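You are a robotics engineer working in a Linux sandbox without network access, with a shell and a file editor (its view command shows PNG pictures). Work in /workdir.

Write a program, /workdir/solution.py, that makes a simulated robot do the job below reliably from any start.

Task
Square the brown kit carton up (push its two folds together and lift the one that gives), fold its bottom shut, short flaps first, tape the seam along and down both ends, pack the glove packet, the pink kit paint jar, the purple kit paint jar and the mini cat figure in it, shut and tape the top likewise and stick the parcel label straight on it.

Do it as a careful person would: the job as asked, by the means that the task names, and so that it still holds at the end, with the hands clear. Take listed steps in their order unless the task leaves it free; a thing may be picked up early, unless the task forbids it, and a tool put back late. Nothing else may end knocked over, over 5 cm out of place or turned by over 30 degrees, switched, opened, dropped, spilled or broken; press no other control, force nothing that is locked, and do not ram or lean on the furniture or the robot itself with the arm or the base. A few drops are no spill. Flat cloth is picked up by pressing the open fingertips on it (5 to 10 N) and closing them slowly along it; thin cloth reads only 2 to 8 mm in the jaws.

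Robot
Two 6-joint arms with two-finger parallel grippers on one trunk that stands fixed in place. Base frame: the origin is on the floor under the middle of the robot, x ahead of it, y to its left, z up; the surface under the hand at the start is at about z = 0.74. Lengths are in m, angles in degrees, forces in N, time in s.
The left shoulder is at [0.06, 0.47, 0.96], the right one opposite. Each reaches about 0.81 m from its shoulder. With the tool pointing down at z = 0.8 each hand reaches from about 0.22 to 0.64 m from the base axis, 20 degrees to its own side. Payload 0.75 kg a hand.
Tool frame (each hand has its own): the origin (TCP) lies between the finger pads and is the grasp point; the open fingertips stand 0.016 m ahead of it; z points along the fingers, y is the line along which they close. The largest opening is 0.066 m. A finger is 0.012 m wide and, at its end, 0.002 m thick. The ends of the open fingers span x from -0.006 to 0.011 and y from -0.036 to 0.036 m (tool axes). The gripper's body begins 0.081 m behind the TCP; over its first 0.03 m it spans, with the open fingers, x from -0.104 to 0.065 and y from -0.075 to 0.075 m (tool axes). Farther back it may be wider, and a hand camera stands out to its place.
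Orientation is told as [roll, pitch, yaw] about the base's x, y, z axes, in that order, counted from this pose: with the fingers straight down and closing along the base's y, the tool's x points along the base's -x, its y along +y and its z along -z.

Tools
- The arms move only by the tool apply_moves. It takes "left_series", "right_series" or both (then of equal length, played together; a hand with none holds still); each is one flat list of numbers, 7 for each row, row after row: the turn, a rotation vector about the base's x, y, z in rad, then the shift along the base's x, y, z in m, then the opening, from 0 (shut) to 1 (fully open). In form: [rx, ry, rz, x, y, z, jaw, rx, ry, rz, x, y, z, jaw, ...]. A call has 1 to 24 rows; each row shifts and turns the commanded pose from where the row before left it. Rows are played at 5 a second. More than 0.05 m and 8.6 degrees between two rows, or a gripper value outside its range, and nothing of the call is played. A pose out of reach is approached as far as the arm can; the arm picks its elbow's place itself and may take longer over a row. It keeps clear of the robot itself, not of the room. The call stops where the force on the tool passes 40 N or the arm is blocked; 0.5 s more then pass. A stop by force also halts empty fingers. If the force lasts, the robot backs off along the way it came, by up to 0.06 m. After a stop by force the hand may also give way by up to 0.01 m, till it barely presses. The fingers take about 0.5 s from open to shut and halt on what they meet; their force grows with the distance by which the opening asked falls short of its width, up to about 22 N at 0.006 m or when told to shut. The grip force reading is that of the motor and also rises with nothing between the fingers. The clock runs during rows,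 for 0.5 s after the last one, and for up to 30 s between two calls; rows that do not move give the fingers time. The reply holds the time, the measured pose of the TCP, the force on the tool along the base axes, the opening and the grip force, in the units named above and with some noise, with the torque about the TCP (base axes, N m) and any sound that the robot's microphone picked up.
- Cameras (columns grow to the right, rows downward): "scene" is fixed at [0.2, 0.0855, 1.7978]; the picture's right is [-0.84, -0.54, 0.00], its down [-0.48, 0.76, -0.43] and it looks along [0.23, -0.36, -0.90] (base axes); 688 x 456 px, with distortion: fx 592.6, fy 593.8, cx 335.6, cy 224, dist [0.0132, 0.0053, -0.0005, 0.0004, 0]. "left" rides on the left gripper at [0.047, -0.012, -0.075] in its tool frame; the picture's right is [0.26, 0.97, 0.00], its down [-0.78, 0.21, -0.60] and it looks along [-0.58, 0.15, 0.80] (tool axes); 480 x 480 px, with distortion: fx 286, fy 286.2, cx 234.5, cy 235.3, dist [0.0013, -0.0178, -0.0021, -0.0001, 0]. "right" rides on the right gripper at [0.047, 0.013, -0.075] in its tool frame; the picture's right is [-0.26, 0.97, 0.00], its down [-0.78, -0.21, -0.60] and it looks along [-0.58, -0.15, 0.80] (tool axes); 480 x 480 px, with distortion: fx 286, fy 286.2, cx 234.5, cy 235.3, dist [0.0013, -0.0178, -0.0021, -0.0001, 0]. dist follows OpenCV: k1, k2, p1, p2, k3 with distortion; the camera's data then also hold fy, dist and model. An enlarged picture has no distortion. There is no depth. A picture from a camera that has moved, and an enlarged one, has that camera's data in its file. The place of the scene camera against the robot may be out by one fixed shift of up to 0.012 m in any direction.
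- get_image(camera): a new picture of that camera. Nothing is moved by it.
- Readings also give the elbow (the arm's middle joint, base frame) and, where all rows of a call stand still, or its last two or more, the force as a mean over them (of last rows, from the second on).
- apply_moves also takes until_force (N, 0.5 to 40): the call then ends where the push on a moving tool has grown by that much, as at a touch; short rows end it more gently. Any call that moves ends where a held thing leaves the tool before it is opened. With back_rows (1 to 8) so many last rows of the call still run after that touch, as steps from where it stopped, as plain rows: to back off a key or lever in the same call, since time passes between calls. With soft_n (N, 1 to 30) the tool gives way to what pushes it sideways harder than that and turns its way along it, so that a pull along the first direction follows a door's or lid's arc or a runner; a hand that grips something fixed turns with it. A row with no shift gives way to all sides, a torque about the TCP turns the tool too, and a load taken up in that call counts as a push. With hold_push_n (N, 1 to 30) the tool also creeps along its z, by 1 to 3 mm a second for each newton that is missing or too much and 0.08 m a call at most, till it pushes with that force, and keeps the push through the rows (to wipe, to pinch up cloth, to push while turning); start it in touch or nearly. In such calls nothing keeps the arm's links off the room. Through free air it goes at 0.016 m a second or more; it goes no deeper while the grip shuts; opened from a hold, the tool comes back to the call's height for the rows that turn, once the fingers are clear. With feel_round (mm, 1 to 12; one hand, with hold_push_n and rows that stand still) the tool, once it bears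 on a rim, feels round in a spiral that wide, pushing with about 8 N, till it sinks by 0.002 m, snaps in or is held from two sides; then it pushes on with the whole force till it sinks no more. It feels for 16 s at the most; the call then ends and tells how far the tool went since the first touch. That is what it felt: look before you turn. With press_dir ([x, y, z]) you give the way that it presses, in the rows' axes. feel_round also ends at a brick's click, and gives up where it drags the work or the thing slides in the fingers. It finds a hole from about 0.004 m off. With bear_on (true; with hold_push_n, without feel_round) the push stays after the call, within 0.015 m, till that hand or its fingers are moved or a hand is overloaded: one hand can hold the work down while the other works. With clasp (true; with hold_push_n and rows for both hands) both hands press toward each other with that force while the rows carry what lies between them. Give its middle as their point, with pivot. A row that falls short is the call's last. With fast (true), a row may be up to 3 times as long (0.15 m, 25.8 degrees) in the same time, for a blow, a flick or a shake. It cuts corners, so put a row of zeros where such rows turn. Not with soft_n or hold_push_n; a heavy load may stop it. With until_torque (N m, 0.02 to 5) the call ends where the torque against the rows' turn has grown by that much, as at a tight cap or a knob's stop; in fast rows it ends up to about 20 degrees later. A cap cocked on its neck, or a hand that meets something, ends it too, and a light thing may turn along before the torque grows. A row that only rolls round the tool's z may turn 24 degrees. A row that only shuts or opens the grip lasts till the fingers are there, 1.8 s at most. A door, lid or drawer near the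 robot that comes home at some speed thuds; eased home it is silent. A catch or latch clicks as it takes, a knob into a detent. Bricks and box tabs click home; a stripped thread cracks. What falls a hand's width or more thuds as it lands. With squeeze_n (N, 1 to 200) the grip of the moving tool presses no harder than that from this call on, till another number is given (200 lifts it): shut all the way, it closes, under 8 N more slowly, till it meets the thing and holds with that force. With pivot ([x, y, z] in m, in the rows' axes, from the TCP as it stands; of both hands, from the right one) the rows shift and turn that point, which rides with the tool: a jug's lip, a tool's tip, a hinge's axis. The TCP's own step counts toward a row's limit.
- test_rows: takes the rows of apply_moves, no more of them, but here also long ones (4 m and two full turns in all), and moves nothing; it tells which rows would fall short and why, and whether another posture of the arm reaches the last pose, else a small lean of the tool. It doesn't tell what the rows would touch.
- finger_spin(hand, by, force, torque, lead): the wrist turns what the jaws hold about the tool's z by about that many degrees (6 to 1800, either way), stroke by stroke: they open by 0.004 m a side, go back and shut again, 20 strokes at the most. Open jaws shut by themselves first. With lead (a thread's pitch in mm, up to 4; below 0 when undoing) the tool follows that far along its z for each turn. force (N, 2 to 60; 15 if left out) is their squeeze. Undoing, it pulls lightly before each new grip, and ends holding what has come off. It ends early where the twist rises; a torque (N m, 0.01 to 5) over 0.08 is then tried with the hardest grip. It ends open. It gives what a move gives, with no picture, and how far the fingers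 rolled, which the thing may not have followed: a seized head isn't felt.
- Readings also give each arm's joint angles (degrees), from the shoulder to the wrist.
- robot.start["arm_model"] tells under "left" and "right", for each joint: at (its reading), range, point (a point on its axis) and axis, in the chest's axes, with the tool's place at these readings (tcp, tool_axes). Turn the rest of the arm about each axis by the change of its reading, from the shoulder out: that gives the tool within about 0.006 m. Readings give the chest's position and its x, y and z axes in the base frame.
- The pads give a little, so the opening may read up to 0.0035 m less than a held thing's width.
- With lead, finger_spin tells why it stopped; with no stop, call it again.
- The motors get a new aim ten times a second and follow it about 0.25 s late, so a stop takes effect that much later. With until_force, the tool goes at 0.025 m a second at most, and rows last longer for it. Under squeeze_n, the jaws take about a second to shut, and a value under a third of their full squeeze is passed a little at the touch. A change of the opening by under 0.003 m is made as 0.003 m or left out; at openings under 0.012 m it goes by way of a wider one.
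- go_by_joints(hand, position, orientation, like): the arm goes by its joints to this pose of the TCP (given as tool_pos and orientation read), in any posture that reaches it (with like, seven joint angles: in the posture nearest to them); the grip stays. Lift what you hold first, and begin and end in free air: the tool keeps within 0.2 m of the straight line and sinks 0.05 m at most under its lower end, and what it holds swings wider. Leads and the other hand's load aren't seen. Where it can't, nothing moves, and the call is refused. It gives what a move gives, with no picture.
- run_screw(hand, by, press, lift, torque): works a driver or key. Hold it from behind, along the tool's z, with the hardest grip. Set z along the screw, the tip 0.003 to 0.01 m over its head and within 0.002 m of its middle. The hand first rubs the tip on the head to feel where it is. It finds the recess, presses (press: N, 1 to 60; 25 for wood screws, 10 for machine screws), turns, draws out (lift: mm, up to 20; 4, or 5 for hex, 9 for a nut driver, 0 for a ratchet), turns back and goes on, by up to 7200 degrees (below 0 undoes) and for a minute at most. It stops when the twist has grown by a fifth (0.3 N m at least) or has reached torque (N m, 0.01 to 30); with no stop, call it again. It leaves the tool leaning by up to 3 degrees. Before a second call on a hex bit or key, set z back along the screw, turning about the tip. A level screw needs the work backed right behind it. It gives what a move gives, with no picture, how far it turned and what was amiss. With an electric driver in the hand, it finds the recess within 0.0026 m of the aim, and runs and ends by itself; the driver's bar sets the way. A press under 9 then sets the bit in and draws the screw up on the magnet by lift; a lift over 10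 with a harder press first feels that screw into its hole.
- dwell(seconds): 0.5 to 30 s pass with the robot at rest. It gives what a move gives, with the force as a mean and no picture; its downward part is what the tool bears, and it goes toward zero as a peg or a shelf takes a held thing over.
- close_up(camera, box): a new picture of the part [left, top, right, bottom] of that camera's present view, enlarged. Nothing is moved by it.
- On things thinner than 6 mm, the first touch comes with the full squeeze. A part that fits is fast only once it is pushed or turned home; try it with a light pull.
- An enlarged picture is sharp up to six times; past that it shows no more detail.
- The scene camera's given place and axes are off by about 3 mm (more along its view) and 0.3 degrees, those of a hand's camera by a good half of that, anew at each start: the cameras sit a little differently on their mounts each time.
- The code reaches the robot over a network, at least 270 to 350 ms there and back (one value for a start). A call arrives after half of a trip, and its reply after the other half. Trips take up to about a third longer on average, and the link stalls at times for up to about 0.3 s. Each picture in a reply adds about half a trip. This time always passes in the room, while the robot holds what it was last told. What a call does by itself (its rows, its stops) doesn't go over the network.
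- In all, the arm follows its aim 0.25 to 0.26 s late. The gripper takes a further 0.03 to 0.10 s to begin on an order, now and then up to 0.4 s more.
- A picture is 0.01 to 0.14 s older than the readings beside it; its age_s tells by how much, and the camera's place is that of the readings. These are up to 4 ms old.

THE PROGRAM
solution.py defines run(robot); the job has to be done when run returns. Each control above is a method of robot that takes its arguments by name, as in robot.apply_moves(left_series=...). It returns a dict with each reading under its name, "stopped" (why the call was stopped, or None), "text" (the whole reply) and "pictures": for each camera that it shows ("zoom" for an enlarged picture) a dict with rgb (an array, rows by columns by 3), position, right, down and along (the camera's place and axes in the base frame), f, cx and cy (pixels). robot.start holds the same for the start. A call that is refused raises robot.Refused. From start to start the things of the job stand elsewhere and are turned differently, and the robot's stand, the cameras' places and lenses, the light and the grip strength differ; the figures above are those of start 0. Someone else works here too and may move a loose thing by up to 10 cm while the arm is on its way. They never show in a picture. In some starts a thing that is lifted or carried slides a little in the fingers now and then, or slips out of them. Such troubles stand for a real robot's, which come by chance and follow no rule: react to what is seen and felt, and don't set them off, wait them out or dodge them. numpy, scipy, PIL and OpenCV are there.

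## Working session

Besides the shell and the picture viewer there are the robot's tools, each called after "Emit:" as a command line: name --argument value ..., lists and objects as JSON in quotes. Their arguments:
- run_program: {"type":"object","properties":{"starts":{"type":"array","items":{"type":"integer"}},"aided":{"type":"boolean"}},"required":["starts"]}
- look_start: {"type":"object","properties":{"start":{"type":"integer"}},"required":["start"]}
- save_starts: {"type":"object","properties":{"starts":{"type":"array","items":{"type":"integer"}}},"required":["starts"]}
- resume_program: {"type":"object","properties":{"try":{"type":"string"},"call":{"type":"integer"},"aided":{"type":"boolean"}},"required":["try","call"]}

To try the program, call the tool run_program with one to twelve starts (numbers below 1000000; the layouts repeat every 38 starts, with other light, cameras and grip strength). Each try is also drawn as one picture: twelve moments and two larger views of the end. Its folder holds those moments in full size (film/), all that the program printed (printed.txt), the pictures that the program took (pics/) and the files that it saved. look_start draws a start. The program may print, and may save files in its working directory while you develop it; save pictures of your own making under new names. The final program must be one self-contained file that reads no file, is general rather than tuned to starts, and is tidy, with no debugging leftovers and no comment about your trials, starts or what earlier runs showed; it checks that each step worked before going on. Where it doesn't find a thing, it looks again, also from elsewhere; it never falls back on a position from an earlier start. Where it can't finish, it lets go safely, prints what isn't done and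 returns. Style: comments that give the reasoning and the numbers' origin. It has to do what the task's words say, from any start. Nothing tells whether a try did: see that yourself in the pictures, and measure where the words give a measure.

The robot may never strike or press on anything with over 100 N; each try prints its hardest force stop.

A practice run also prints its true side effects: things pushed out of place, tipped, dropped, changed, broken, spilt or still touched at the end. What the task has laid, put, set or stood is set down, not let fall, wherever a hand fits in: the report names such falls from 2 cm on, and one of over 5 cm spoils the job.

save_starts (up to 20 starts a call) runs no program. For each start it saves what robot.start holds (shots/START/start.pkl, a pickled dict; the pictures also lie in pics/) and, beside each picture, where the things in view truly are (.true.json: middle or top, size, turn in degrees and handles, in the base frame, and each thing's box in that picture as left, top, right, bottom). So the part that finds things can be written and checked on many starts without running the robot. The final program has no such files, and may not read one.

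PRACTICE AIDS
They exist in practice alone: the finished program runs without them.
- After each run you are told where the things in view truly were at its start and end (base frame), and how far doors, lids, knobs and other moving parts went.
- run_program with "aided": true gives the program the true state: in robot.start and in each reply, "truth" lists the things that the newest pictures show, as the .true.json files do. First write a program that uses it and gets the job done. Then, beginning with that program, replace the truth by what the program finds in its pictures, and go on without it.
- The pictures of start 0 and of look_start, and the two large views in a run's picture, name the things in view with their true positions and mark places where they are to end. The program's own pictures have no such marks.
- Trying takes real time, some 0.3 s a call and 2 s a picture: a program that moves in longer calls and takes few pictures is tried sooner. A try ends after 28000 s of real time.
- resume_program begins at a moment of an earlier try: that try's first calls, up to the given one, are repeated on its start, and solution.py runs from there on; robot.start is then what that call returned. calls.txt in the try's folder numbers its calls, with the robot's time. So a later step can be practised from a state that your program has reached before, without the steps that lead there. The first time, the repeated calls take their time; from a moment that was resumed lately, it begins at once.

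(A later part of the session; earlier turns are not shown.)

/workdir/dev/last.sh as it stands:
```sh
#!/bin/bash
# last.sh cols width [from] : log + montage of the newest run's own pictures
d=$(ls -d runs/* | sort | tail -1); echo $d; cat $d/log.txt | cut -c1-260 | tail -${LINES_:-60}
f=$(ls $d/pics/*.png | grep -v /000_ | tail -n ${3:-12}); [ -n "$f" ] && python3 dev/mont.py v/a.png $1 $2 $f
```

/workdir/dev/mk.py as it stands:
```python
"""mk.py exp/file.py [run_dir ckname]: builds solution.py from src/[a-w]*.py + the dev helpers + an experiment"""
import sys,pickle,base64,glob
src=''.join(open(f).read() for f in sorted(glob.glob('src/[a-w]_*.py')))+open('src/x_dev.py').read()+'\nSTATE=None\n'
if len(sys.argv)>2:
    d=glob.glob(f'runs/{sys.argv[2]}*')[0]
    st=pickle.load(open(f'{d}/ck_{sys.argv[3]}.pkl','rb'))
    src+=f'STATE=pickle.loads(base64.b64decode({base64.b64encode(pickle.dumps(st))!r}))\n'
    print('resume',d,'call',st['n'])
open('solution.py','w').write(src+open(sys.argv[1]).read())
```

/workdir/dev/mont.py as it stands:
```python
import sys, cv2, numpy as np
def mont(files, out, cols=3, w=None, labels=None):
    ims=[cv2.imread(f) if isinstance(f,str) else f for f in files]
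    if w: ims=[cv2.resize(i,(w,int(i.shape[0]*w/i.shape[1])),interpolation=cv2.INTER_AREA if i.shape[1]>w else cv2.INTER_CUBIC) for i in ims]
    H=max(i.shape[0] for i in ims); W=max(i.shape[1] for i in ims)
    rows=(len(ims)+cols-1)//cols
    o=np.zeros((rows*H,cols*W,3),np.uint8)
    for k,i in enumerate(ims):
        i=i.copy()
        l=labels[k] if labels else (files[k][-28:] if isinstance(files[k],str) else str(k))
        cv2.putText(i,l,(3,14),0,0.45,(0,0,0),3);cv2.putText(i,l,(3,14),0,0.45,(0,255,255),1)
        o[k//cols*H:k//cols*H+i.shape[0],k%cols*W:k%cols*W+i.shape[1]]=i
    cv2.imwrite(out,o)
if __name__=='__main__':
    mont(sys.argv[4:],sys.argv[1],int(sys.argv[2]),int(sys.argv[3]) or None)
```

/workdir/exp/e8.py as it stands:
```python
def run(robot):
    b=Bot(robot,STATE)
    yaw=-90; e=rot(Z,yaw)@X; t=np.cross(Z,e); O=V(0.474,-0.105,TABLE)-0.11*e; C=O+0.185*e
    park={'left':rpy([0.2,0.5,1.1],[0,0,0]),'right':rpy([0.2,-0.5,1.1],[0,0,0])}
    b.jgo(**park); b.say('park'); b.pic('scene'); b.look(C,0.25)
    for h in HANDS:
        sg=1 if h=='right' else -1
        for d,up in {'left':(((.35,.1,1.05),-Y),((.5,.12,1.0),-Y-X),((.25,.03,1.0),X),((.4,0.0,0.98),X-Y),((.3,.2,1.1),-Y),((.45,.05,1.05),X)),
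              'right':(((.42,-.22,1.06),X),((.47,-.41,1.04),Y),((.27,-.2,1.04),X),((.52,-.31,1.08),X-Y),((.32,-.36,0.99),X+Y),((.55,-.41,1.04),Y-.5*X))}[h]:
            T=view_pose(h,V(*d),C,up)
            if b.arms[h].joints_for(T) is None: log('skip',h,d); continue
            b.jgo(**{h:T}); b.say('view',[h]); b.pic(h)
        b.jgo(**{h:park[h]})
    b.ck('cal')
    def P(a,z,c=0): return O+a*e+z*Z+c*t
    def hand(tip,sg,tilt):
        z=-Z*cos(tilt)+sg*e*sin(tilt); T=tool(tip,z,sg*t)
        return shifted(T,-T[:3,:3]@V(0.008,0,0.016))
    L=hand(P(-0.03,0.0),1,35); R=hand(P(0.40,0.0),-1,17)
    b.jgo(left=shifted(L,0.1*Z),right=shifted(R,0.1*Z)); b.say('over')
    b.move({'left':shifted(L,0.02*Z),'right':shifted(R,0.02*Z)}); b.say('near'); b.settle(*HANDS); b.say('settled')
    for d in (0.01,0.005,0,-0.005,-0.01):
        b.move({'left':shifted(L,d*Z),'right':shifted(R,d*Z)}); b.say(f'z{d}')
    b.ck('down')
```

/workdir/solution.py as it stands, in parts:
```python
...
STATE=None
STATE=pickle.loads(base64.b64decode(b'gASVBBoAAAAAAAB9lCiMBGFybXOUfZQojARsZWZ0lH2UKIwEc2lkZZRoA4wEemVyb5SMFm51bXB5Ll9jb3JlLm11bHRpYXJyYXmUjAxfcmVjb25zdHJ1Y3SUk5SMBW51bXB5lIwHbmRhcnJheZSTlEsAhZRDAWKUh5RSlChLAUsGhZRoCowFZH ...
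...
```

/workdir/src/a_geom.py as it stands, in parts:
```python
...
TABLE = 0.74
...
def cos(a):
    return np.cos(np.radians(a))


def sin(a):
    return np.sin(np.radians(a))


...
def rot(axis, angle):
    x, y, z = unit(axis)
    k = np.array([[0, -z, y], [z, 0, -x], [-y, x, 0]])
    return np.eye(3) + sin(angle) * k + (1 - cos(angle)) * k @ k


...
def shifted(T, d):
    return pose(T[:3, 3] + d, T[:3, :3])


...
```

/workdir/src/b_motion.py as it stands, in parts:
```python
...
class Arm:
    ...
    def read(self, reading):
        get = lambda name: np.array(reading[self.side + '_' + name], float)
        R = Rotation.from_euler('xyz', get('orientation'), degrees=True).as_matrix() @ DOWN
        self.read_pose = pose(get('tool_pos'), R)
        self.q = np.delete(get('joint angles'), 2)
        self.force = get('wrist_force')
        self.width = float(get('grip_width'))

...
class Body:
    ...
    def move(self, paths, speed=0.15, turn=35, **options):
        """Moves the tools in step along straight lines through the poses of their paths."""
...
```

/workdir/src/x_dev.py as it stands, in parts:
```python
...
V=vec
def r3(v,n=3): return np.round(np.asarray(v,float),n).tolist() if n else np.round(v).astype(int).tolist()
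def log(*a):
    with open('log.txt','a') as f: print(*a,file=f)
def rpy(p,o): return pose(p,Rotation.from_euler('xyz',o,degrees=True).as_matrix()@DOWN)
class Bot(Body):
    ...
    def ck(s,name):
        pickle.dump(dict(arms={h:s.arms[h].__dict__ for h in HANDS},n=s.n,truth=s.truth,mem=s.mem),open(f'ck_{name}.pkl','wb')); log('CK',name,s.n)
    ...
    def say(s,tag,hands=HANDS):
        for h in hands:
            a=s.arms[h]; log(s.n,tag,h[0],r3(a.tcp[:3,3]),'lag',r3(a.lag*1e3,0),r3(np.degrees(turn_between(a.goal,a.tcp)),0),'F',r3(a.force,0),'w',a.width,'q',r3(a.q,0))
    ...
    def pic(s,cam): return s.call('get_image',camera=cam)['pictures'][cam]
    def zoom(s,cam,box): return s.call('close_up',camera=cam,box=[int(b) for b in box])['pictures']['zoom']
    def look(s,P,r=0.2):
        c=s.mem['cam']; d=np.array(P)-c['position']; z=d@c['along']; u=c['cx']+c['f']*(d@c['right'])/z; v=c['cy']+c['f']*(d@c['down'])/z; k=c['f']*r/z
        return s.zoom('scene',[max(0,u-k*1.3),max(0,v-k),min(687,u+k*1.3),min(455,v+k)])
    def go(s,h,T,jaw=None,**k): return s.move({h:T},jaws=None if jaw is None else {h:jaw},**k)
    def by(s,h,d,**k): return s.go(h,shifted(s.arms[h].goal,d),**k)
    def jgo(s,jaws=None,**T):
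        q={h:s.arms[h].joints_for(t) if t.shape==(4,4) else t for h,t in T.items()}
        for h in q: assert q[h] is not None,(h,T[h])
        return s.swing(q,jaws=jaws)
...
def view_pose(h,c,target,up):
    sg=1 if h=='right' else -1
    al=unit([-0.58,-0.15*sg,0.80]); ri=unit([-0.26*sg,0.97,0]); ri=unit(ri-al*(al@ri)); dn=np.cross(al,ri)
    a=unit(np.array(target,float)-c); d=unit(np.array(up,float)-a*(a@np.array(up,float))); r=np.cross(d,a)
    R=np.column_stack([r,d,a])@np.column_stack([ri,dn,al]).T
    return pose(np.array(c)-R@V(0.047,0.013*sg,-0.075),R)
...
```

```bash
cd /workdir && cat > exp/e11.py <<'E'
def run(robot):
    b=Bot(robot,STATE)
    yaw=-90; e=rot(Z,yaw)@X; t=np.cross(Z,e); O=V(0.474,-0.105,TABLE)-0.11*e; C=O+0.185*e
    def P(a,z,c=0): return O+a*e+z*Z+c*t
    def peek(h,c,tg,up,k=60):
        T=view_pose(h,c,tg,up); b.jgo(**{h:shifted(T,0.08*Z)}); b.go(h,T); b.say('peek',[h]); p=b.pic(h)
        d=tg-p['position']; z=d@p['along']; u=p['cx']+p['f']*(d@p['right'])/z; v=p['cy']+p['f']*(d@p['down'])/z
        b.zoom(h,[u-k,v-k,u+k,v+k])
    peek('right',P(0.40,0.055,-0.24),P(0.37,0.005,-0.06),Z)
    peek('right',P(0.52,0.10,-0.10),P(0.37,0.005,-0.05),Z)
    peek('right',P(0.22,0.04,-0.27),P(0.19,0.005,-0.125),Z,90)
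    b.jgo(right=rpy([0.2,-0.5,1.1],[0,0,0]))
    peek('left',P(-0.03,0.055,-0.24),P(0,0.005,-0.06),Z)
    peek('left',P(-0.15,0.10,-0.10),P(0,0.005,-0.05),Z)
E
python3 dev/mk.py exp/e11.py 015 cal && python3 dev/dry.py 35; grep peek /tmp/dry/log.txt
```

```text
resume runs/015_start35 call 25
call 0 right BAD [0.333, -0.355, 0.874] from [19, -16, 152, 44, 10, -47] to [22, -14, 155, 48, 3, -50]
call 0 right BAD [0.326, -0.366, 0.859] from [22, -14, 155, 48, 3, -50] to [24, -12, 158, 52, -5, -53]
call 4 right BAD [0.356, -0.406, 0.766] from [17, 16, 151, 21, -15, -42] to [14, 14, 148, 22, -7, -51]
call 4 right BAD [0.364, -0.411, 0.773] from [14, 14, 148, 22, -7, -51] to [11, 13, 145, 23, 1, -60]
call 4 right BAD [0.372, -0.416, 0.782] from [11, 13, 145, 23, 1, -60] to [8, 12, 142, 24, 9, -69]
call 8 right BAD [0.414, -0.3, 0.806] from [14, 16, 131, 58, 15, -110] to [22, 15, 132, 63, 8, -104]
call 8 right BAD [0.403, -0.271, 0.811] from [22, 15, 132, 63, 8, -104] to [29, 14, 133, 69, 1, -98]
call 8 right BAD [0.387, -0.246, 0.816] from [29, 14, 133, 69, 1, -98] to [37, 14, 135, 75, -5, -92]
call 12 right BAD [0.329, -0.163, 0.825] from [55, 17, 135, 62, -12, -33] to [51, 13, 133, 58, -5, -32]
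call 12 right BAD [0.339, -0.165, 0.848] from [51, 13, 133, 58, -5, -32] to [47, 10, 132, 54, 3, -30]
call 12 right BAD [0.348, -0.173, 0.871] from [47, 10, 132, 54, 3, -30] to [42, 6, 131, 50, 10, -29]
dry ok 21 calls 108 rows 11 bad
27 peek r [0.318, -0.382, 0.766] lag [0, 0, 0] [0, 0, 0] F [0, 0, 0] w 0.066 q [27, 19, 161, 17, -38, -15]
31 peek r [0.398, -0.446, 0.789] lag [0, 0, 0] [0, 0, 0] F [0, 0, 0] w 0.066 q [-9, 19, 128, 40, 36, -128]
35 peek r [0.288, -0.199, 0.754] lag [0, 0, 0] [0, 0, 0] F [0, 0, 0] w 0.066 q [67, 28, 138, 74, -34, -37]
40 peek l [0.318, 0.022, 0.766] lag [0, 0, 0] [0, 0, 0] F [1, 0, 0] w 0.066 q [72, 42, 95, -58, 40, 94]
44 peek l [0.398, 0.086, 0.789] lag [0, 0, 0] [0, 0, 0] F [1, 0, 0] w 0.066 q [45, 34, 97, 20, 30, -57]
```

```bash
cd /workdir && python3 - <<'E'
s=open('exp/e11.py').read()
i=s.index("    peek('right',P(0.40")
s=s[:i].replace("b.go(h,T)","b.jgo(**{h:T})")+"""    peek('right',P(0.385,0.075,-0.25),P(0.37,0.005,-0.06),Z)
    peek('right',P(0.52,0.10,-0.10),P(0.37,0.005,-0.05),Z)
    b.jgo(right=shifted(b.right.goal,0.1*Z))
    b.jgo(right=rpy([0.2,-0.5,1.1],[0,0,0]))
    peek('left',P(-0.015,0.075,-0.25),P(0,0.005,-0.06),Z)
    peek('left',P(-0.13,0.10,-0.12),P(0,0.005,-0.05),Z)
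"""
open('exp/e11.py','w').write(s)
E
python3 dev/mk.py exp/e11.py 015 cal && python3 dev/dry.py 35 | tail -1; grep peek /tmp/dry/log.txt
```

```text
resume runs/015_start35 call 25
dry ok 19 calls 105 rows 6 bad
27 peek r [0.306, -0.374, 0.779] lag [0, 0, 0] [0, 0, 0] F [0, 0, 0] w 0.066 q [33, 11, 160, -143, 26, 155]
31 peek r [0.398, -0.446, 0.789] lag [0, 0, 0] [0, 0, 0] F [0, 0, 0] w 0.066 q [-9, 19, 128, -140, -36, 52]
38 peek l [0.306, 0.014, 0.779] lag [0, 0, 0] [0, 0, 0] F [1, 0, 0] w 0.066 q [73, 41, 90, -46, 45, 86]
42 peek l [0.389, 0.072, 0.787] lag [0, 0, 0] [0, 0, 0] F [1, 0, 0] w 0.066 q [49, 35, 96, 9, 29, -35]
```

Emit:
resume_program --try "runs/015_start35" --call 25

```text
start 35: the program ran to its end; ended at 90 s after 19 calls; force stops 0; side effects: none; picture: runs/019_start35/film.png
truly, at the start (base frame, m): brown kit carton middle [0.474, -0.105, 0.742], turned -90.0 degrees; glove packet middle [0.44, 0.348, 0.753], turned 91.0 degrees; brown kit carton inside top [0.429, -0.105, 0.818], turned -90.0 degrees; kit paint jar middle [0.566, 0.042, 0.765], turned 7.0 degrees; kit paint jar middle [0.497, 0.235, 0.765], turned 35.0 degrees; mini cat figure middle [0.352, 0.304, 0.778], turned -99.0 degrees; parcel label middle [0.594, 0.195, 0.815], turned -90.0 degrees; brown kit carton left bottom flap middle [0.389, -0.07, 0.748], turned to 0.0 degrees (shut 90.0, open 0.0); brown kit carton front bottom flap middle [0.385, -0.105, 0.742], turned to 0.0 degrees (shut 90.0, open 0.0); label feeder middle [0.62, 0.195, 0.777], turned -90.0 degrees; brown kit carton back bottom flap middle [0.385, -0.255, 0.751], turned to 0.0 degrees (shut 90.0, open 0.0); brown kit carton left wall middle [0.474, -0.07, 0.748],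 turned to 2.0 degrees (shut 90.0, open 0.0); brown kit carton back wall middle [0.474, -0.255, 0.751], turned to 178.0 degrees (shut 90.0, open 0.0); brown kit carton left top flap middle [0.559, -0.07, 0.748], turned to 0.0 degrees (shut 90.0, open 0.0)
truly, at the end (base frame, m): brown kit carton middle [0.474, -0.105, 0.742], turned -90.0 degrees; glove packet middle [0.44, 0.348, 0.753], turned 91.0 degrees; brown kit carton inside top [0.429, -0.105, 0.818], turned -90.0 degrees; kit paint jar middle [0.566, 0.042, 0.765], turned 7.0 degrees; kit paint jar middle [0.497, 0.235, 0.765], turned 35.0 degrees; parcel label middle [0.594, 0.195, 0.815], turned -90.0 degrees; brown kit carton left bottom flap middle [0.389, -0.07, 0.748], turned to 0.0 degrees (shut 90.0, open 0.0); brown kit carton left wall middle [0.474, -0.07, 0.748], turned to 2.0 degrees (shut 90.0, open 0.0); brown kit carton front bottom flap middle [0.385, -0.105, 0.742], turned to 0.0 degrees (shut 90.0, open 0.0); brown kit carton left top flap middle [0.559, -0.07, 0.748], turned to 0.0 degrees (shut 90.0, open 0.0); brown kit carton front top flap middle [0.563, -0.105, 0.742], turned to 0.0 degrees (shut 90.0, open 0.0); label feeder middle [0.62, 0.195, 0.777], turned -90.0 degrees; brown kit carton back bottom flap middle [0.385, -0.255, 0.751], turned to 0.0 degrees (shut 90.0, open 0.0); brown kit carton back wall middle [0.474, -0.255, 0.751], turned to 178.0 degrees (shut 90.0, open 0.0); brown kit carton back top flap middle [0.563, -0.255, 0.751], turned to 0.0 degrees (shut 90.0, open 0.0); red tape gun middle [0.488, -0.526, 0.769], turned 10.0 degrees
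truly, parts that move: brown kit carton left bottom flap turns from 90 (shut) to 0 (open) degrees: 0 at the start, 0 to 0 on the way, 0 at the end; brown kit carton front bottom flap turns from 90 (shut) to 0 (open) degrees: 0 at the start, 0 to 0 on the way, 0 at the end; brown kit carton back bottom flap turns from 90 (shut) to 0 (open) degrees: 0 at the start, 0 to 0 on the way, 0 at the end; brown kit carton left wall turns from 90 (shut) to 0 (open) degrees: 2 at the start, 2 to 2 on the way, 2 at the end; brown kit carton back wall turns from 90 (shut) to 0 (open) degrees: 178 at the start, 178 to 178 on the way, 178 at the end; brown kit carton left top flap turns from 90 (shut) to 0 (open) degrees: 0 at the start, 0 to 0 on the way, 0 at the end; brown kit carton right bottom flap turns from 90 (shut) to 0 (open) degrees: -0 at the start, -0 to -0 on the way, -0 at the end; brown kit carton right wall turns from 90 (shut) to 0 (open) degrees: 2 at the start, 2 to 2 on the way, 2 at the end
```

```bash
cd /workdir && dev/last.sh 4 400 8
```

```text
runs/019_start35
27 peek r [0.303, -0.376, 0.787] lag [-3, -2, 8] [1, 0, 1] F [1, 0, 4] w 0.0659 q [32, 8, 161, -144, 23, 154]
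30 apply_moves !! None ['right hand out of reach, approached as far as the arm can: row 4 (row 4: joint 4 at its end (1 is at the shoulder); short by 0.014 m and 6.0 degrees)']
31 apply_moves !! None ['right hand out of reach, approached as far as the arm can: row 2 (row 2: joint 4 at its end (1 is at the shoulder); short by 0.018 m and 2.0 degrees)']
31 peek r [0.342, -0.369, 0.766] lag [-56, 76, -23] [1, -2, -49] F [-5, -2, 4] w 0.0659 q [20, 14, 149, -176, 8, 158]
34 apply_moves !! None ["right hand out of reach, approached as far as the arm can: row 2 (row 2: the arm can't take that pose from this posture; short by 0.014 m and 1.0 degrees)"]
38 peek l [0.305, 0.014, 0.788] lag [-1, -1, 9] [-1, -1, -1] F [1, -2, 2] w 0.0659 q [73, 40, 91, -47, 45, 86]
42 peek l [0.388, 0.071, 0.795] lag [0, -1, 9] [-1, 0, 0] F [1, -3, 3] w 0.0659 q [48, 34, 96, 11, 30, -37]
```

View /workdir/v/a.png

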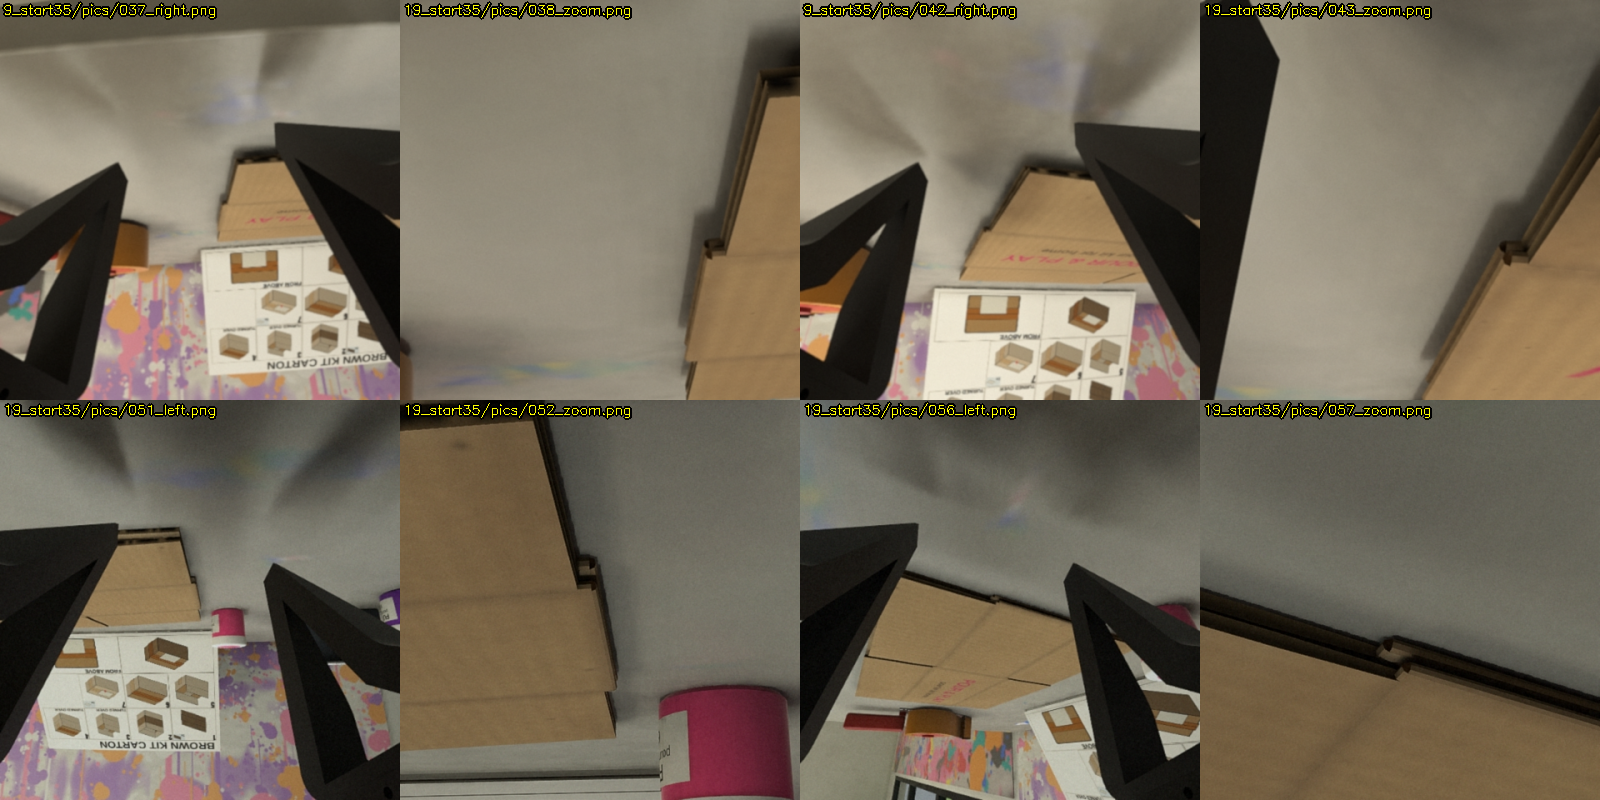

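```bash
cd /workdir && cat > exp/e10.py <<'E'
def run(robot):
    b=Bot(robot,STATE)
    yaw=-90; e=rot(Z,yaw)@X; t=np.cross(Z,e); O=V(0.474,-0.105,TABLE)-0.11*e; C=O+0.185*e
    def P(a,z,c=0): return O+a*e+z*Z+c*t
    b.move({'left':shifted(b.left.goal,e*0.016-X*0.012),'right':shifted(b.right.goal,-e*0.024)},speed=0.03); b.say('push')
    R0=b.right.goal
    for a in (3,5,8,11,14,20,30,45):
        ok=b.go('right',shifted(R0,0.15*(e*(cos(a)-1)+Z*sin(a))),speed=0.05); b.say(f'a{a}'); log([(k,t['now']) for k,t in b.truth.items() if 'wall' in k])
        if a in (20,45): b.look(P(0.18,0.05),0.2); b.ck(f'a{a}')
        if not ok: break
E
python3 dev/mk.py exp/e10.py 017 pushed && python3 dev/dry.py 35
```

```text
resume runs/017_start35 call 53
dry ok 11 calls 18 rows 0 bad
```

Emit:
resume_program --try "runs/017_start35" --call 53 --aided true

```text
start 35: the program ran to its end; ended at 101 s after 11 calls; force stops 0; side effects: kit carton back is still touched; kit carton left is still touched; picture: runs/020_start35/film.png
truly, at the start (base frame, m): brown kit carton middle [0.474, -0.105, 0.742], turned -90.0 degrees; glove packet middle [0.44, 0.348, 0.753], turned 91.0 degrees; brown kit carton inside top [0.429, -0.105, 0.818], turned -90.0 degrees; kit paint jar middle [0.566, 0.042, 0.765], turned 7.0 degrees; kit paint jar middle [0.497, 0.235, 0.765], turned 35.0 degrees; mini cat figure middle [0.352, 0.304, 0.778], turned -99.0 degrees; parcel label middle [0.594, 0.195, 0.815], turned -90.0 degrees; brown kit carton left bottom flap middle [0.389, -0.07, 0.748], turned to 0.0 degrees (shut 90.0, open 0.0); brown kit carton front bottom flap middle [0.385, -0.105, 0.742], turned to 0.0 degrees (shut 90.0, open 0.0); label feeder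 middle [0.62, 0.195, 0.777], turned -90.0 degrees; brown kit carton back bottom flap middle [0.385, -0.255, 0.751], turned to 0.0 degrees (shut 90.0, open 0.0); brown kit carton left wall middle [0.474, -0.07, 0.748], turned to 2.0 degrees (shut 90.0, open 0.0); brown kit carton back wall middle [0.474, -0.255, 0.751], turned to 178.0 degrees (shut 90.0, open 0.0); brown kit carton left top flap middle [0.559, -0.07, 0.748], turned to 0.0 degrees (shut 90.0, open 0.0)
truly, at the end (base frame, m): brown kit carton middle [0.484, -0.097, 0.774], turned -89.0 degrees; glove packet middle [0.44, 0.348, 0.753], turned 91.0 degrees; brown kit carton inside top [0.439, -0.074, 0.848], turned -89.0 degrees; kit paint jar middle [0.566, 0.042, 0.765], turned 7.0 degrees; kit paint jar middle [0.497, 0.235, 0.765], turned 35.0 degrees; mini cat figure middle [0.352, 0.304, 0.778], turned -99.0 degrees; parcel label middle [0.594, 0.195, 0.815], turned -90.0 degrees; brown kit carton left wall middle [0.483, -0.061, 0.77], turned to 2.0 degrees (shut 90.0, open 0.0); brown kit carton right wall middle [0.487, -0.273, 0.832], turned to 2.0 degrees (shut 90.0, open 0.0); brown kit carton left bottom flap middle [0.399, -0.062, 0.77], turned to 0.0 degrees (shut 90.0, open 0.0); brown kit carton left top flap middle [0.568, -0.06, 0.77], turned to 0.0 degrees (shut 90.0, open 0.0); brown kit carton right top flap middle [0.572, -0.271, 0.832], turned to -0.0 degrees (shut 90.0, open 0.0); brown kit carton back wall middle [0.486, -0.237, 0.827], turned to 178.0 degrees (shut 90.0, open 0.0); brown kit carton right bottom flap middle [0.402, -0.274, 0.832], turned to -0.0 degrees (shut 90.0, open 0.0); brown kit carton front bottom flap middle [0.395, -0.098, 0.774], turned to 0.0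 degrees (shut 90.0, open 0.0); brown kit carton front top flap middle [0.573, -0.095, 0.774], turned to 0.0 degrees (shut 90.0, open 0.0)
truly, parts that move: brown kit carton left bottom flap turns from 90 (shut) to 0 (open) degrees: 0 at the start, 0 to 0 on the way, 0 at the end; brown kit carton front bottom flap turns from 90 (shut) to 0 (open) degrees: 0 at the start, 0 to 0 on the way, 0 at the end; brown kit carton back bottom flap turns from 90 (shut) to 0 (open) degrees: 0 at the start, 0 to 0 on the way, 0 at the end; brown kit carton left wall turns from 90 (shut) to 0 (open) degrees: 2 at the start, 2 to 2 on the way, 2 at the end; brown kit carton back wall turns from 90 (shut) to 0 (open) degrees: 178 at the start, 178 to 178 on the way, 178 at the end; brown kit carton left top flap turns from 90 (shut) to 0 (open) degrees: 0 at the start, 0 to 0 on the way, 0 at the end; brown kit carton right wall turns from 90 (shut) to 0 (open) degrees: 2 at the start, 2 to 2 on the way, 2 at the end; brown kit carton right bottom flap turns from 90 (shut) to 0 (open) degrees: -0 at the start, -0 to -0 on the way, -0 at the end
```

```bash
cd /workdir && dev/last.sh 3 480 3
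```

```text
runs/020_start35
54 push l [0.478, 0.012, 0.763] lag [21, 21, 3] [1, -1, 1] F [-13, 29, 9] w 0.0 q [42, 58, 56, 22, 51, 32]
54 push r [0.48, -0.37, 0.756] lag [6, -28, 3] [-2, 0, 2] F [-12, -24, 10] w 0.0659 q [12, 35, 102, 5, 43, -84]
55 a3 l [0.478, 0.012, 0.764] lag [21, 21, 3] [1, -1, 1] F [-11, 27, 10] w 0.0 q [42, 58, 56, 22, 51, 32]
55 a3 r [0.479, -0.37, 0.757] lag [5, -28, -4] [-2, 0, 2] F [2, -21, -5] w 0.0659 q [12, 35, 101, 4, 44, -83]
[('left wall', 2.0), ('back wall', 178.0), ('right wall', 2.0)]
56 a5 l [0.478, 0.012, 0.763] lag [21, 21, 3] [1, -1, 1] F [-11, 28, 9] w 0.0 q [42, 58, 56, 22, 51, 32]
56 a5 r [0.48, -0.369, 0.762] lag [6, -28, -4] [-2, 0, 2] F [3, -21, -6] w 0.0659 q [12, 34, 101, 4, 44, -83]
[('left wall', 2.0), ('back wall', 178.0), ('right wall', 2.0)]
57 a8 l [0.478, 0.012, 0.763] lag [21, 21, 3] [1, -1, 1] F [-11, 27, 9] w 0.0 q [42, 58, 56, 22, 51, 32]
57 a8 r [0.479, -0.369, 0.769] lag [5, -28, -4] [-2, 0, 2] F [0, -21, -6] w 0.0659 q [12, 33, 101, 4, 45, -83]
[('left wall', 2.0), ('back wall', 178.0), ('right wall', 2.0)]
58 a11 l [0.478, 0.012, 0.763] lag [21, 21, 3] [1, -1, 1] F [-9, 27, 10] w 0.0 q [42, 58, 56, 22, 51, 32]
58 a11 r [0.479, -0.369, 0.777] lag [5, -29, -5] [-2, 0, 2] F [-2, -21, -5] w 0.0659 q [12, 32, 101, 4, 46, -82]
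[('left wall', 2.0), ('back wall', 178.0), ('right wall', 2.0)]
59 a14 l [0.479, 0.012, 0.764] lag [22, 21, 3] [1, -1, 1] F [-10, 27, 9] w 0.0 q [42, 58, 56, 22, 51, 32]
59 a14 r [0.479, -0.368, 0.785] lag [5, -30, -4] [-2, 0, 2] F [0, -21, -4] w 0.0659 q [12, 31, 101, 4, 48, -82]
[('left wall', 2.0), ('back wall', 178.0), ('right wall', 2.0)]
60 a20 l [0.478, 0.012, 0.763] lag [21, 21, 2] [1, -1, 1] F [-8, 27, 11] w 0.0 q [42, 58, 56, 22, 51, 32]
60 a20 r [0.48, -0.366, 0.802] lag [6, -33, -2] [-3, 0, 2] F [-1, -24, -3] w 0.0659 q [13, 29, 100, 3, 50, -81]
[('left wall', 2.0), ('back wall', 178.0), ('right wall', 2.0)]
CK a20 61
62 a30 l [0.48, 0.012, 0.763] lag [23, 22, 3] [1, -1, 1] F [-7, 26, 10] w 0.0 q [42, 58, 56, 22, 51, 32]
62 a30 r [0.483, -0.361, 0.828] lag [9, -39, 1] [-3, -1, 1] F [-2, -26, 0] w 0.0659 q [14, 27, 98, 2, 54, -79]
[('left wall', 2.0), ('back wall', 178.0), ('right wall', 2.0)]
63 a45 l [0.48, 0.013, 0.763] lag [23, 23, 2] [1, -1, 1] F [-4, 23, 10] w 0.0 q [42, 58, 56, 22, 51, 32]
63 a45 r [0.491, -0.354, 0.864] lag [17, -55, 6] [-3, -1, -2] F [0, -31, 1] w 0.0658 q [14, 24, 95, 2, 59, -75]
[('left wall', 2.0), ('back wall', 178.0), ('right wall', 2.0)]
CK a45 64
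```

```bash
cd /workdir && cat > exp/e10.py <<'E'
def run(robot):
    b=Bot(robot,STATE)
    yaw=-90; e=rot(Z,yaw)@X; t=np.cross(Z,e); O=V(0.474,-0.105,TABLE)-0.11*e; C=O+0.185*e
    def P(a,z,c=0): return O+a*e+z*Z+c*t
    def W(tag): b.say(tag,['right']); log('    ',r3(b.left.force,0),[(k[:4],t['now'],t['centre']) for k,t in b.truth.items() if 'wall' in k and t['n']==b.n])
    b.move({'left':shifted(b.left.goal,e*0.016-X*0.012),'right':shifted(b.right.goal,-e*0.024)},speed=0.03); b.say('push')
    b.by('right',Z*0.03-e*0.003); W('up')
    p=b.pic('right'); b.zoom('right',[280,130,400,250]); b.zoom('left',[180,110,330,260]); b.ck('up')
    for i in range(9):
        ok=b.by('right',-e*0.005-X*0.001); W('more')
        if not ok: break
E
python3 dev/mk.py exp/e10.py 017 pushed && python3 dev/dry.py 35
```

```text
resume runs/017_start35 call 53
dry ok 14 calls 14 rows 0 bad
```

Emit:
resume_program --try "runs/017_start35" --call 53 --aided true

```text
start 35: the program ran to its end; ended at 101 s after 12 calls; force stops 1, the hardest at 40 N; side effects: kit carton is still touched; picture: runs/021_start35/film.png
truly, at the start (base frame, m): brown kit carton middle [0.474, -0.105, 0.742], turned -90.0 degrees; glove packet middle [0.44, 0.348, 0.753], turned 91.0 degrees; brown kit carton inside top [0.429, -0.105, 0.818], turned -90.0 degrees; kit paint jar middle [0.566, 0.042, 0.765], turned 7.0 degrees; kit paint jar middle [0.497, 0.235, 0.765], turned 35.0 degrees; mini cat figure middle [0.352, 0.304, 0.778], turned -99.0 degrees; parcel label middle [0.594, 0.195, 0.815], turned -90.0 degrees; brown kit carton left bottom flap middle [0.389, -0.07, 0.748], turned to 0.0 degrees (shut 90.0, open 0.0); brown kit carton front bottom flap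 middle [0.385, -0.105, 0.742], turned to 0.0 degrees (shut 90.0, open 0.0); label feeder middle [0.62, 0.195, 0.777], turned -90.0 degrees; brown kit carton back bottom flap middle [0.385, -0.255, 0.751], turned to 0.0 degrees (shut 90.0, open 0.0); brown kit carton left wall middle [0.474, -0.07, 0.748], turned to 2.0 degrees (shut 90.0, open 0.0); brown kit carton back wall middle [0.474, -0.255, 0.751], turned to 178.0 degrees (shut 90.0, open 0.0); brown kit carton left top flap middle [0.559, -0.07, 0.748], turned to 0.0 degrees (shut 90.0, open 0.0)
truly, at the end (base frame, m): brown kit carton middle [0.481, -0.101, 0.742], turned -90.0 degrees; glove packet middle [0.44, 0.348, 0.753], turned 91.0 degrees; brown kit carton inside top [0.436, -0.1, 0.818], turned -90.0 degrees; kit paint jar middle [0.566, 0.042, 0.765], turned 7.0 degrees; kit paint jar middle [0.497, 0.235, 0.765], turned 35.0 degrees; mini cat figure middle [0.352, 0.304, 0.778], turned -99.0 degrees; parcel label middle [0.594, 0.195, 0.815], turned -90.0 degrees; brown kit carton left wall middle [0.481, -0.065, 0.748], turned to 2.0 degrees (shut 90.0, open 0.0); brown kit carton right wall middle [0.48, -0.286, 0.744], turned to 2.0 degrees (shut 90.0, open 0.0); brown kit carton left bottom flap middle [0.396, -0.065, 0.748], turned to -0.1 degrees (shut 90.0, open 0.0); brown kit carton left top flap middle [0.566, -0.066, 0.748], turned to -0.1 degrees (shut 90.0, open 0.0); brown kit carton back wall middle [0.48, -0.25, 0.751], turned to 178.0 degrees (shut 90.0, open 0.0); brown kit carton right bottom flap middle [0.395, -0.285, 0.744], turned to -0.0 degrees (shut 90.0, open 0.0); brown kit carton front bottom flap middle [0.392, -0.1, 0.742], turned to 0.5 degrees (shut 90.0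, open 0.0); brown kit carton back top flap middle [0.569, -0.251, 0.751], turned to 0.1 degrees (shut 90.0, open 0.0); brown kit carton front top flap middle [0.57, -0.101, 0.742], turned to 0.5 degrees (shut 90.0, open 0.0)
truly, parts that move: brown kit carton left bottom flap turns from 90 (shut) to 0 (open) degrees: 0 at the start, -0.1 to 0 on the way, -0.1 at the end; brown kit carton front bottom flap turns from 90 (shut) to 0 (open) degrees: 0 at the start, 0 to 0.5 on the way, 0.5 at the end; brown kit carton back bottom flap turns from 90 (shut) to 0 (open) degrees: 0 at the start, 0 to 0 on the way, 0 at the end; brown kit carton left wall turns from 90 (shut) to 0 (open) degrees: 2 at the start, 2 to 2 on the way, 2 at the end; brown kit carton back wall turns from 90 (shut) to 0 (open) degrees: 178 at the start, 178 to 178 on the way, 178 at the end; brown kit carton left top flap turns from 90 (shut) to 0 (open) degrees: 0 at the start, -0.1 to 0 on the way, -0.1 at the end; brown kit carton right wall turns from 90 (shut) to 0 (open) degrees: 2 at the start, 2 to 2 on the way, 2 at the end; brown kit carton right bottom flap turns from 90 (shut) to 0 (open) degrees: -0 at the start, -0 to -0 on the way, -0 at the end
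```

```bash
cd /workdir && dev/last.sh 3 480 3
```

```text
runs/021_start35
54 push l [0.478, 0.012, 0.763] lag [21, 21, 3] [1, -1, 1] F [-13, 29, 9] w 0.0 q [42, 58, 56, 22, 51, 32]
54 push r [0.48, -0.37, 0.756] lag [6, -28, 3] [-2, 0, 2] F [-12, -24, 10] w 0.0659 q [12, 35, 102, 5, 43, -84]
55 up r [0.478, -0.369, 0.776] lag [4, -29, -7] [-2, 0, 2] F [-3, -22, -3] w 0.0659 q [12, 32, 101, 4, 46, -82]
     [-12, 30, 9] [('left', 2.0, [0.479, -0.066, 0.752]), ('back', 178.0, [0.476, -0.251, 0.766]), ('righ', 2.0, [0.476, -0.287, 0.761])]
CK up 58
59 more r [0.479, -0.368, 0.779] lag [6, -34, -4] [-2, 0, 2] F [4, -24, -3] w 0.0659 q [12, 32, 101, 4, 47, -82]
     [-10, 28, 10] [('left', 2.0, [0.48, -0.066, 0.753]), ('back', 178.0, [0.477, -0.251, 0.767]), ('righ', 2.0, [0.477, -0.286, 0.763])]
60 more r [0.479, -0.368, 0.779] lag [7, -39, -4] [-2, 0, 2] F [-1, -28, -1] w 0.0659 q [12, 32, 101, 3, 47, -82]
     [-9, 27, 10] [('left', 2.0, [0.48, -0.066, 0.753]), ('back', 178.0, [0.477, -0.251, 0.768]), ('righ', 2.0, [0.477, -0.286, 0.764])]
61 more r [0.481, -0.369, 0.781] lag [10, -44, -2] [-3, 0, 1] F [-6, -29, 0] w 0.0659 q [12, 32, 100, 3, 47, -81]
     [-9, 27, 11] [('left', 2.0, [0.481, -0.066, 0.753]), ('back', 178.0, [0.478, -0.25, 0.769]), ('righ', 2.0, [0.478, -0.286, 0.764])]
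62 more r [0.482, -0.369, 0.781] lag [12, -49, -1] [-3, 0, 1] F [-7, -33, 3] w 0.0659 q [12, 32, 100, 3, 47, -80]
     [-9, 26, 11] [('left', 2.0, [0.481, -0.066, 0.753]), ('back', 178.0, [0.479, -0.25, 0.769]), ('righ', 2.0, [0.478, -0.286, 0.764])]
63 more r [0.482, -0.369, 0.78] lag [13, -55, -2] [-3, 0, 0] F [-6, -36, 4] w 0.0658 q [12, 32, 100, 3, 47, -80]
     [-9, 27, 12] [('left', 2.0, [0.481, -0.066, 0.753]), ('back', 178.0, [0.479, -0.25, 0.769]), ('righ', 2.0, [0.479, -0.286, 0.765])]
64 more r [0.482, -0.369, 0.781] lag [14, -59, -2] [-3, 0, 0] F [-6, -38, 4] w 0.0658 q [13, 32, 100, 3, 47, -79]
     [-8, 26, 11] [('left', 2.0, [0.481, -0.066, 0.753]), ('back', 178.0, [0.479, -0.25, 0.769]), ('righ', 2.0, [0.479, -0.286, 0.765])]
65 apply_moves !! stopped in row 1 (right hand): the force on the tool passed its limit at 40 N (the readings are from after the stop); the commanded pose is now the measured one []
65 more r [0.483, -0.368, 0.782] lag [0, 0, 0] [0, 0, 0] F [-2, -1, -1] w 0.0659 q [13, 32, 100, 2, 47, -79]
     [-10, 9, 1] [('left', 2.0, [0.481, -0.065, 0.749]), ('back', 178.0, [0.48, -0.25, 0.751]), ('righ', 2.0, [0.48, -0.286, 0.744])]
```

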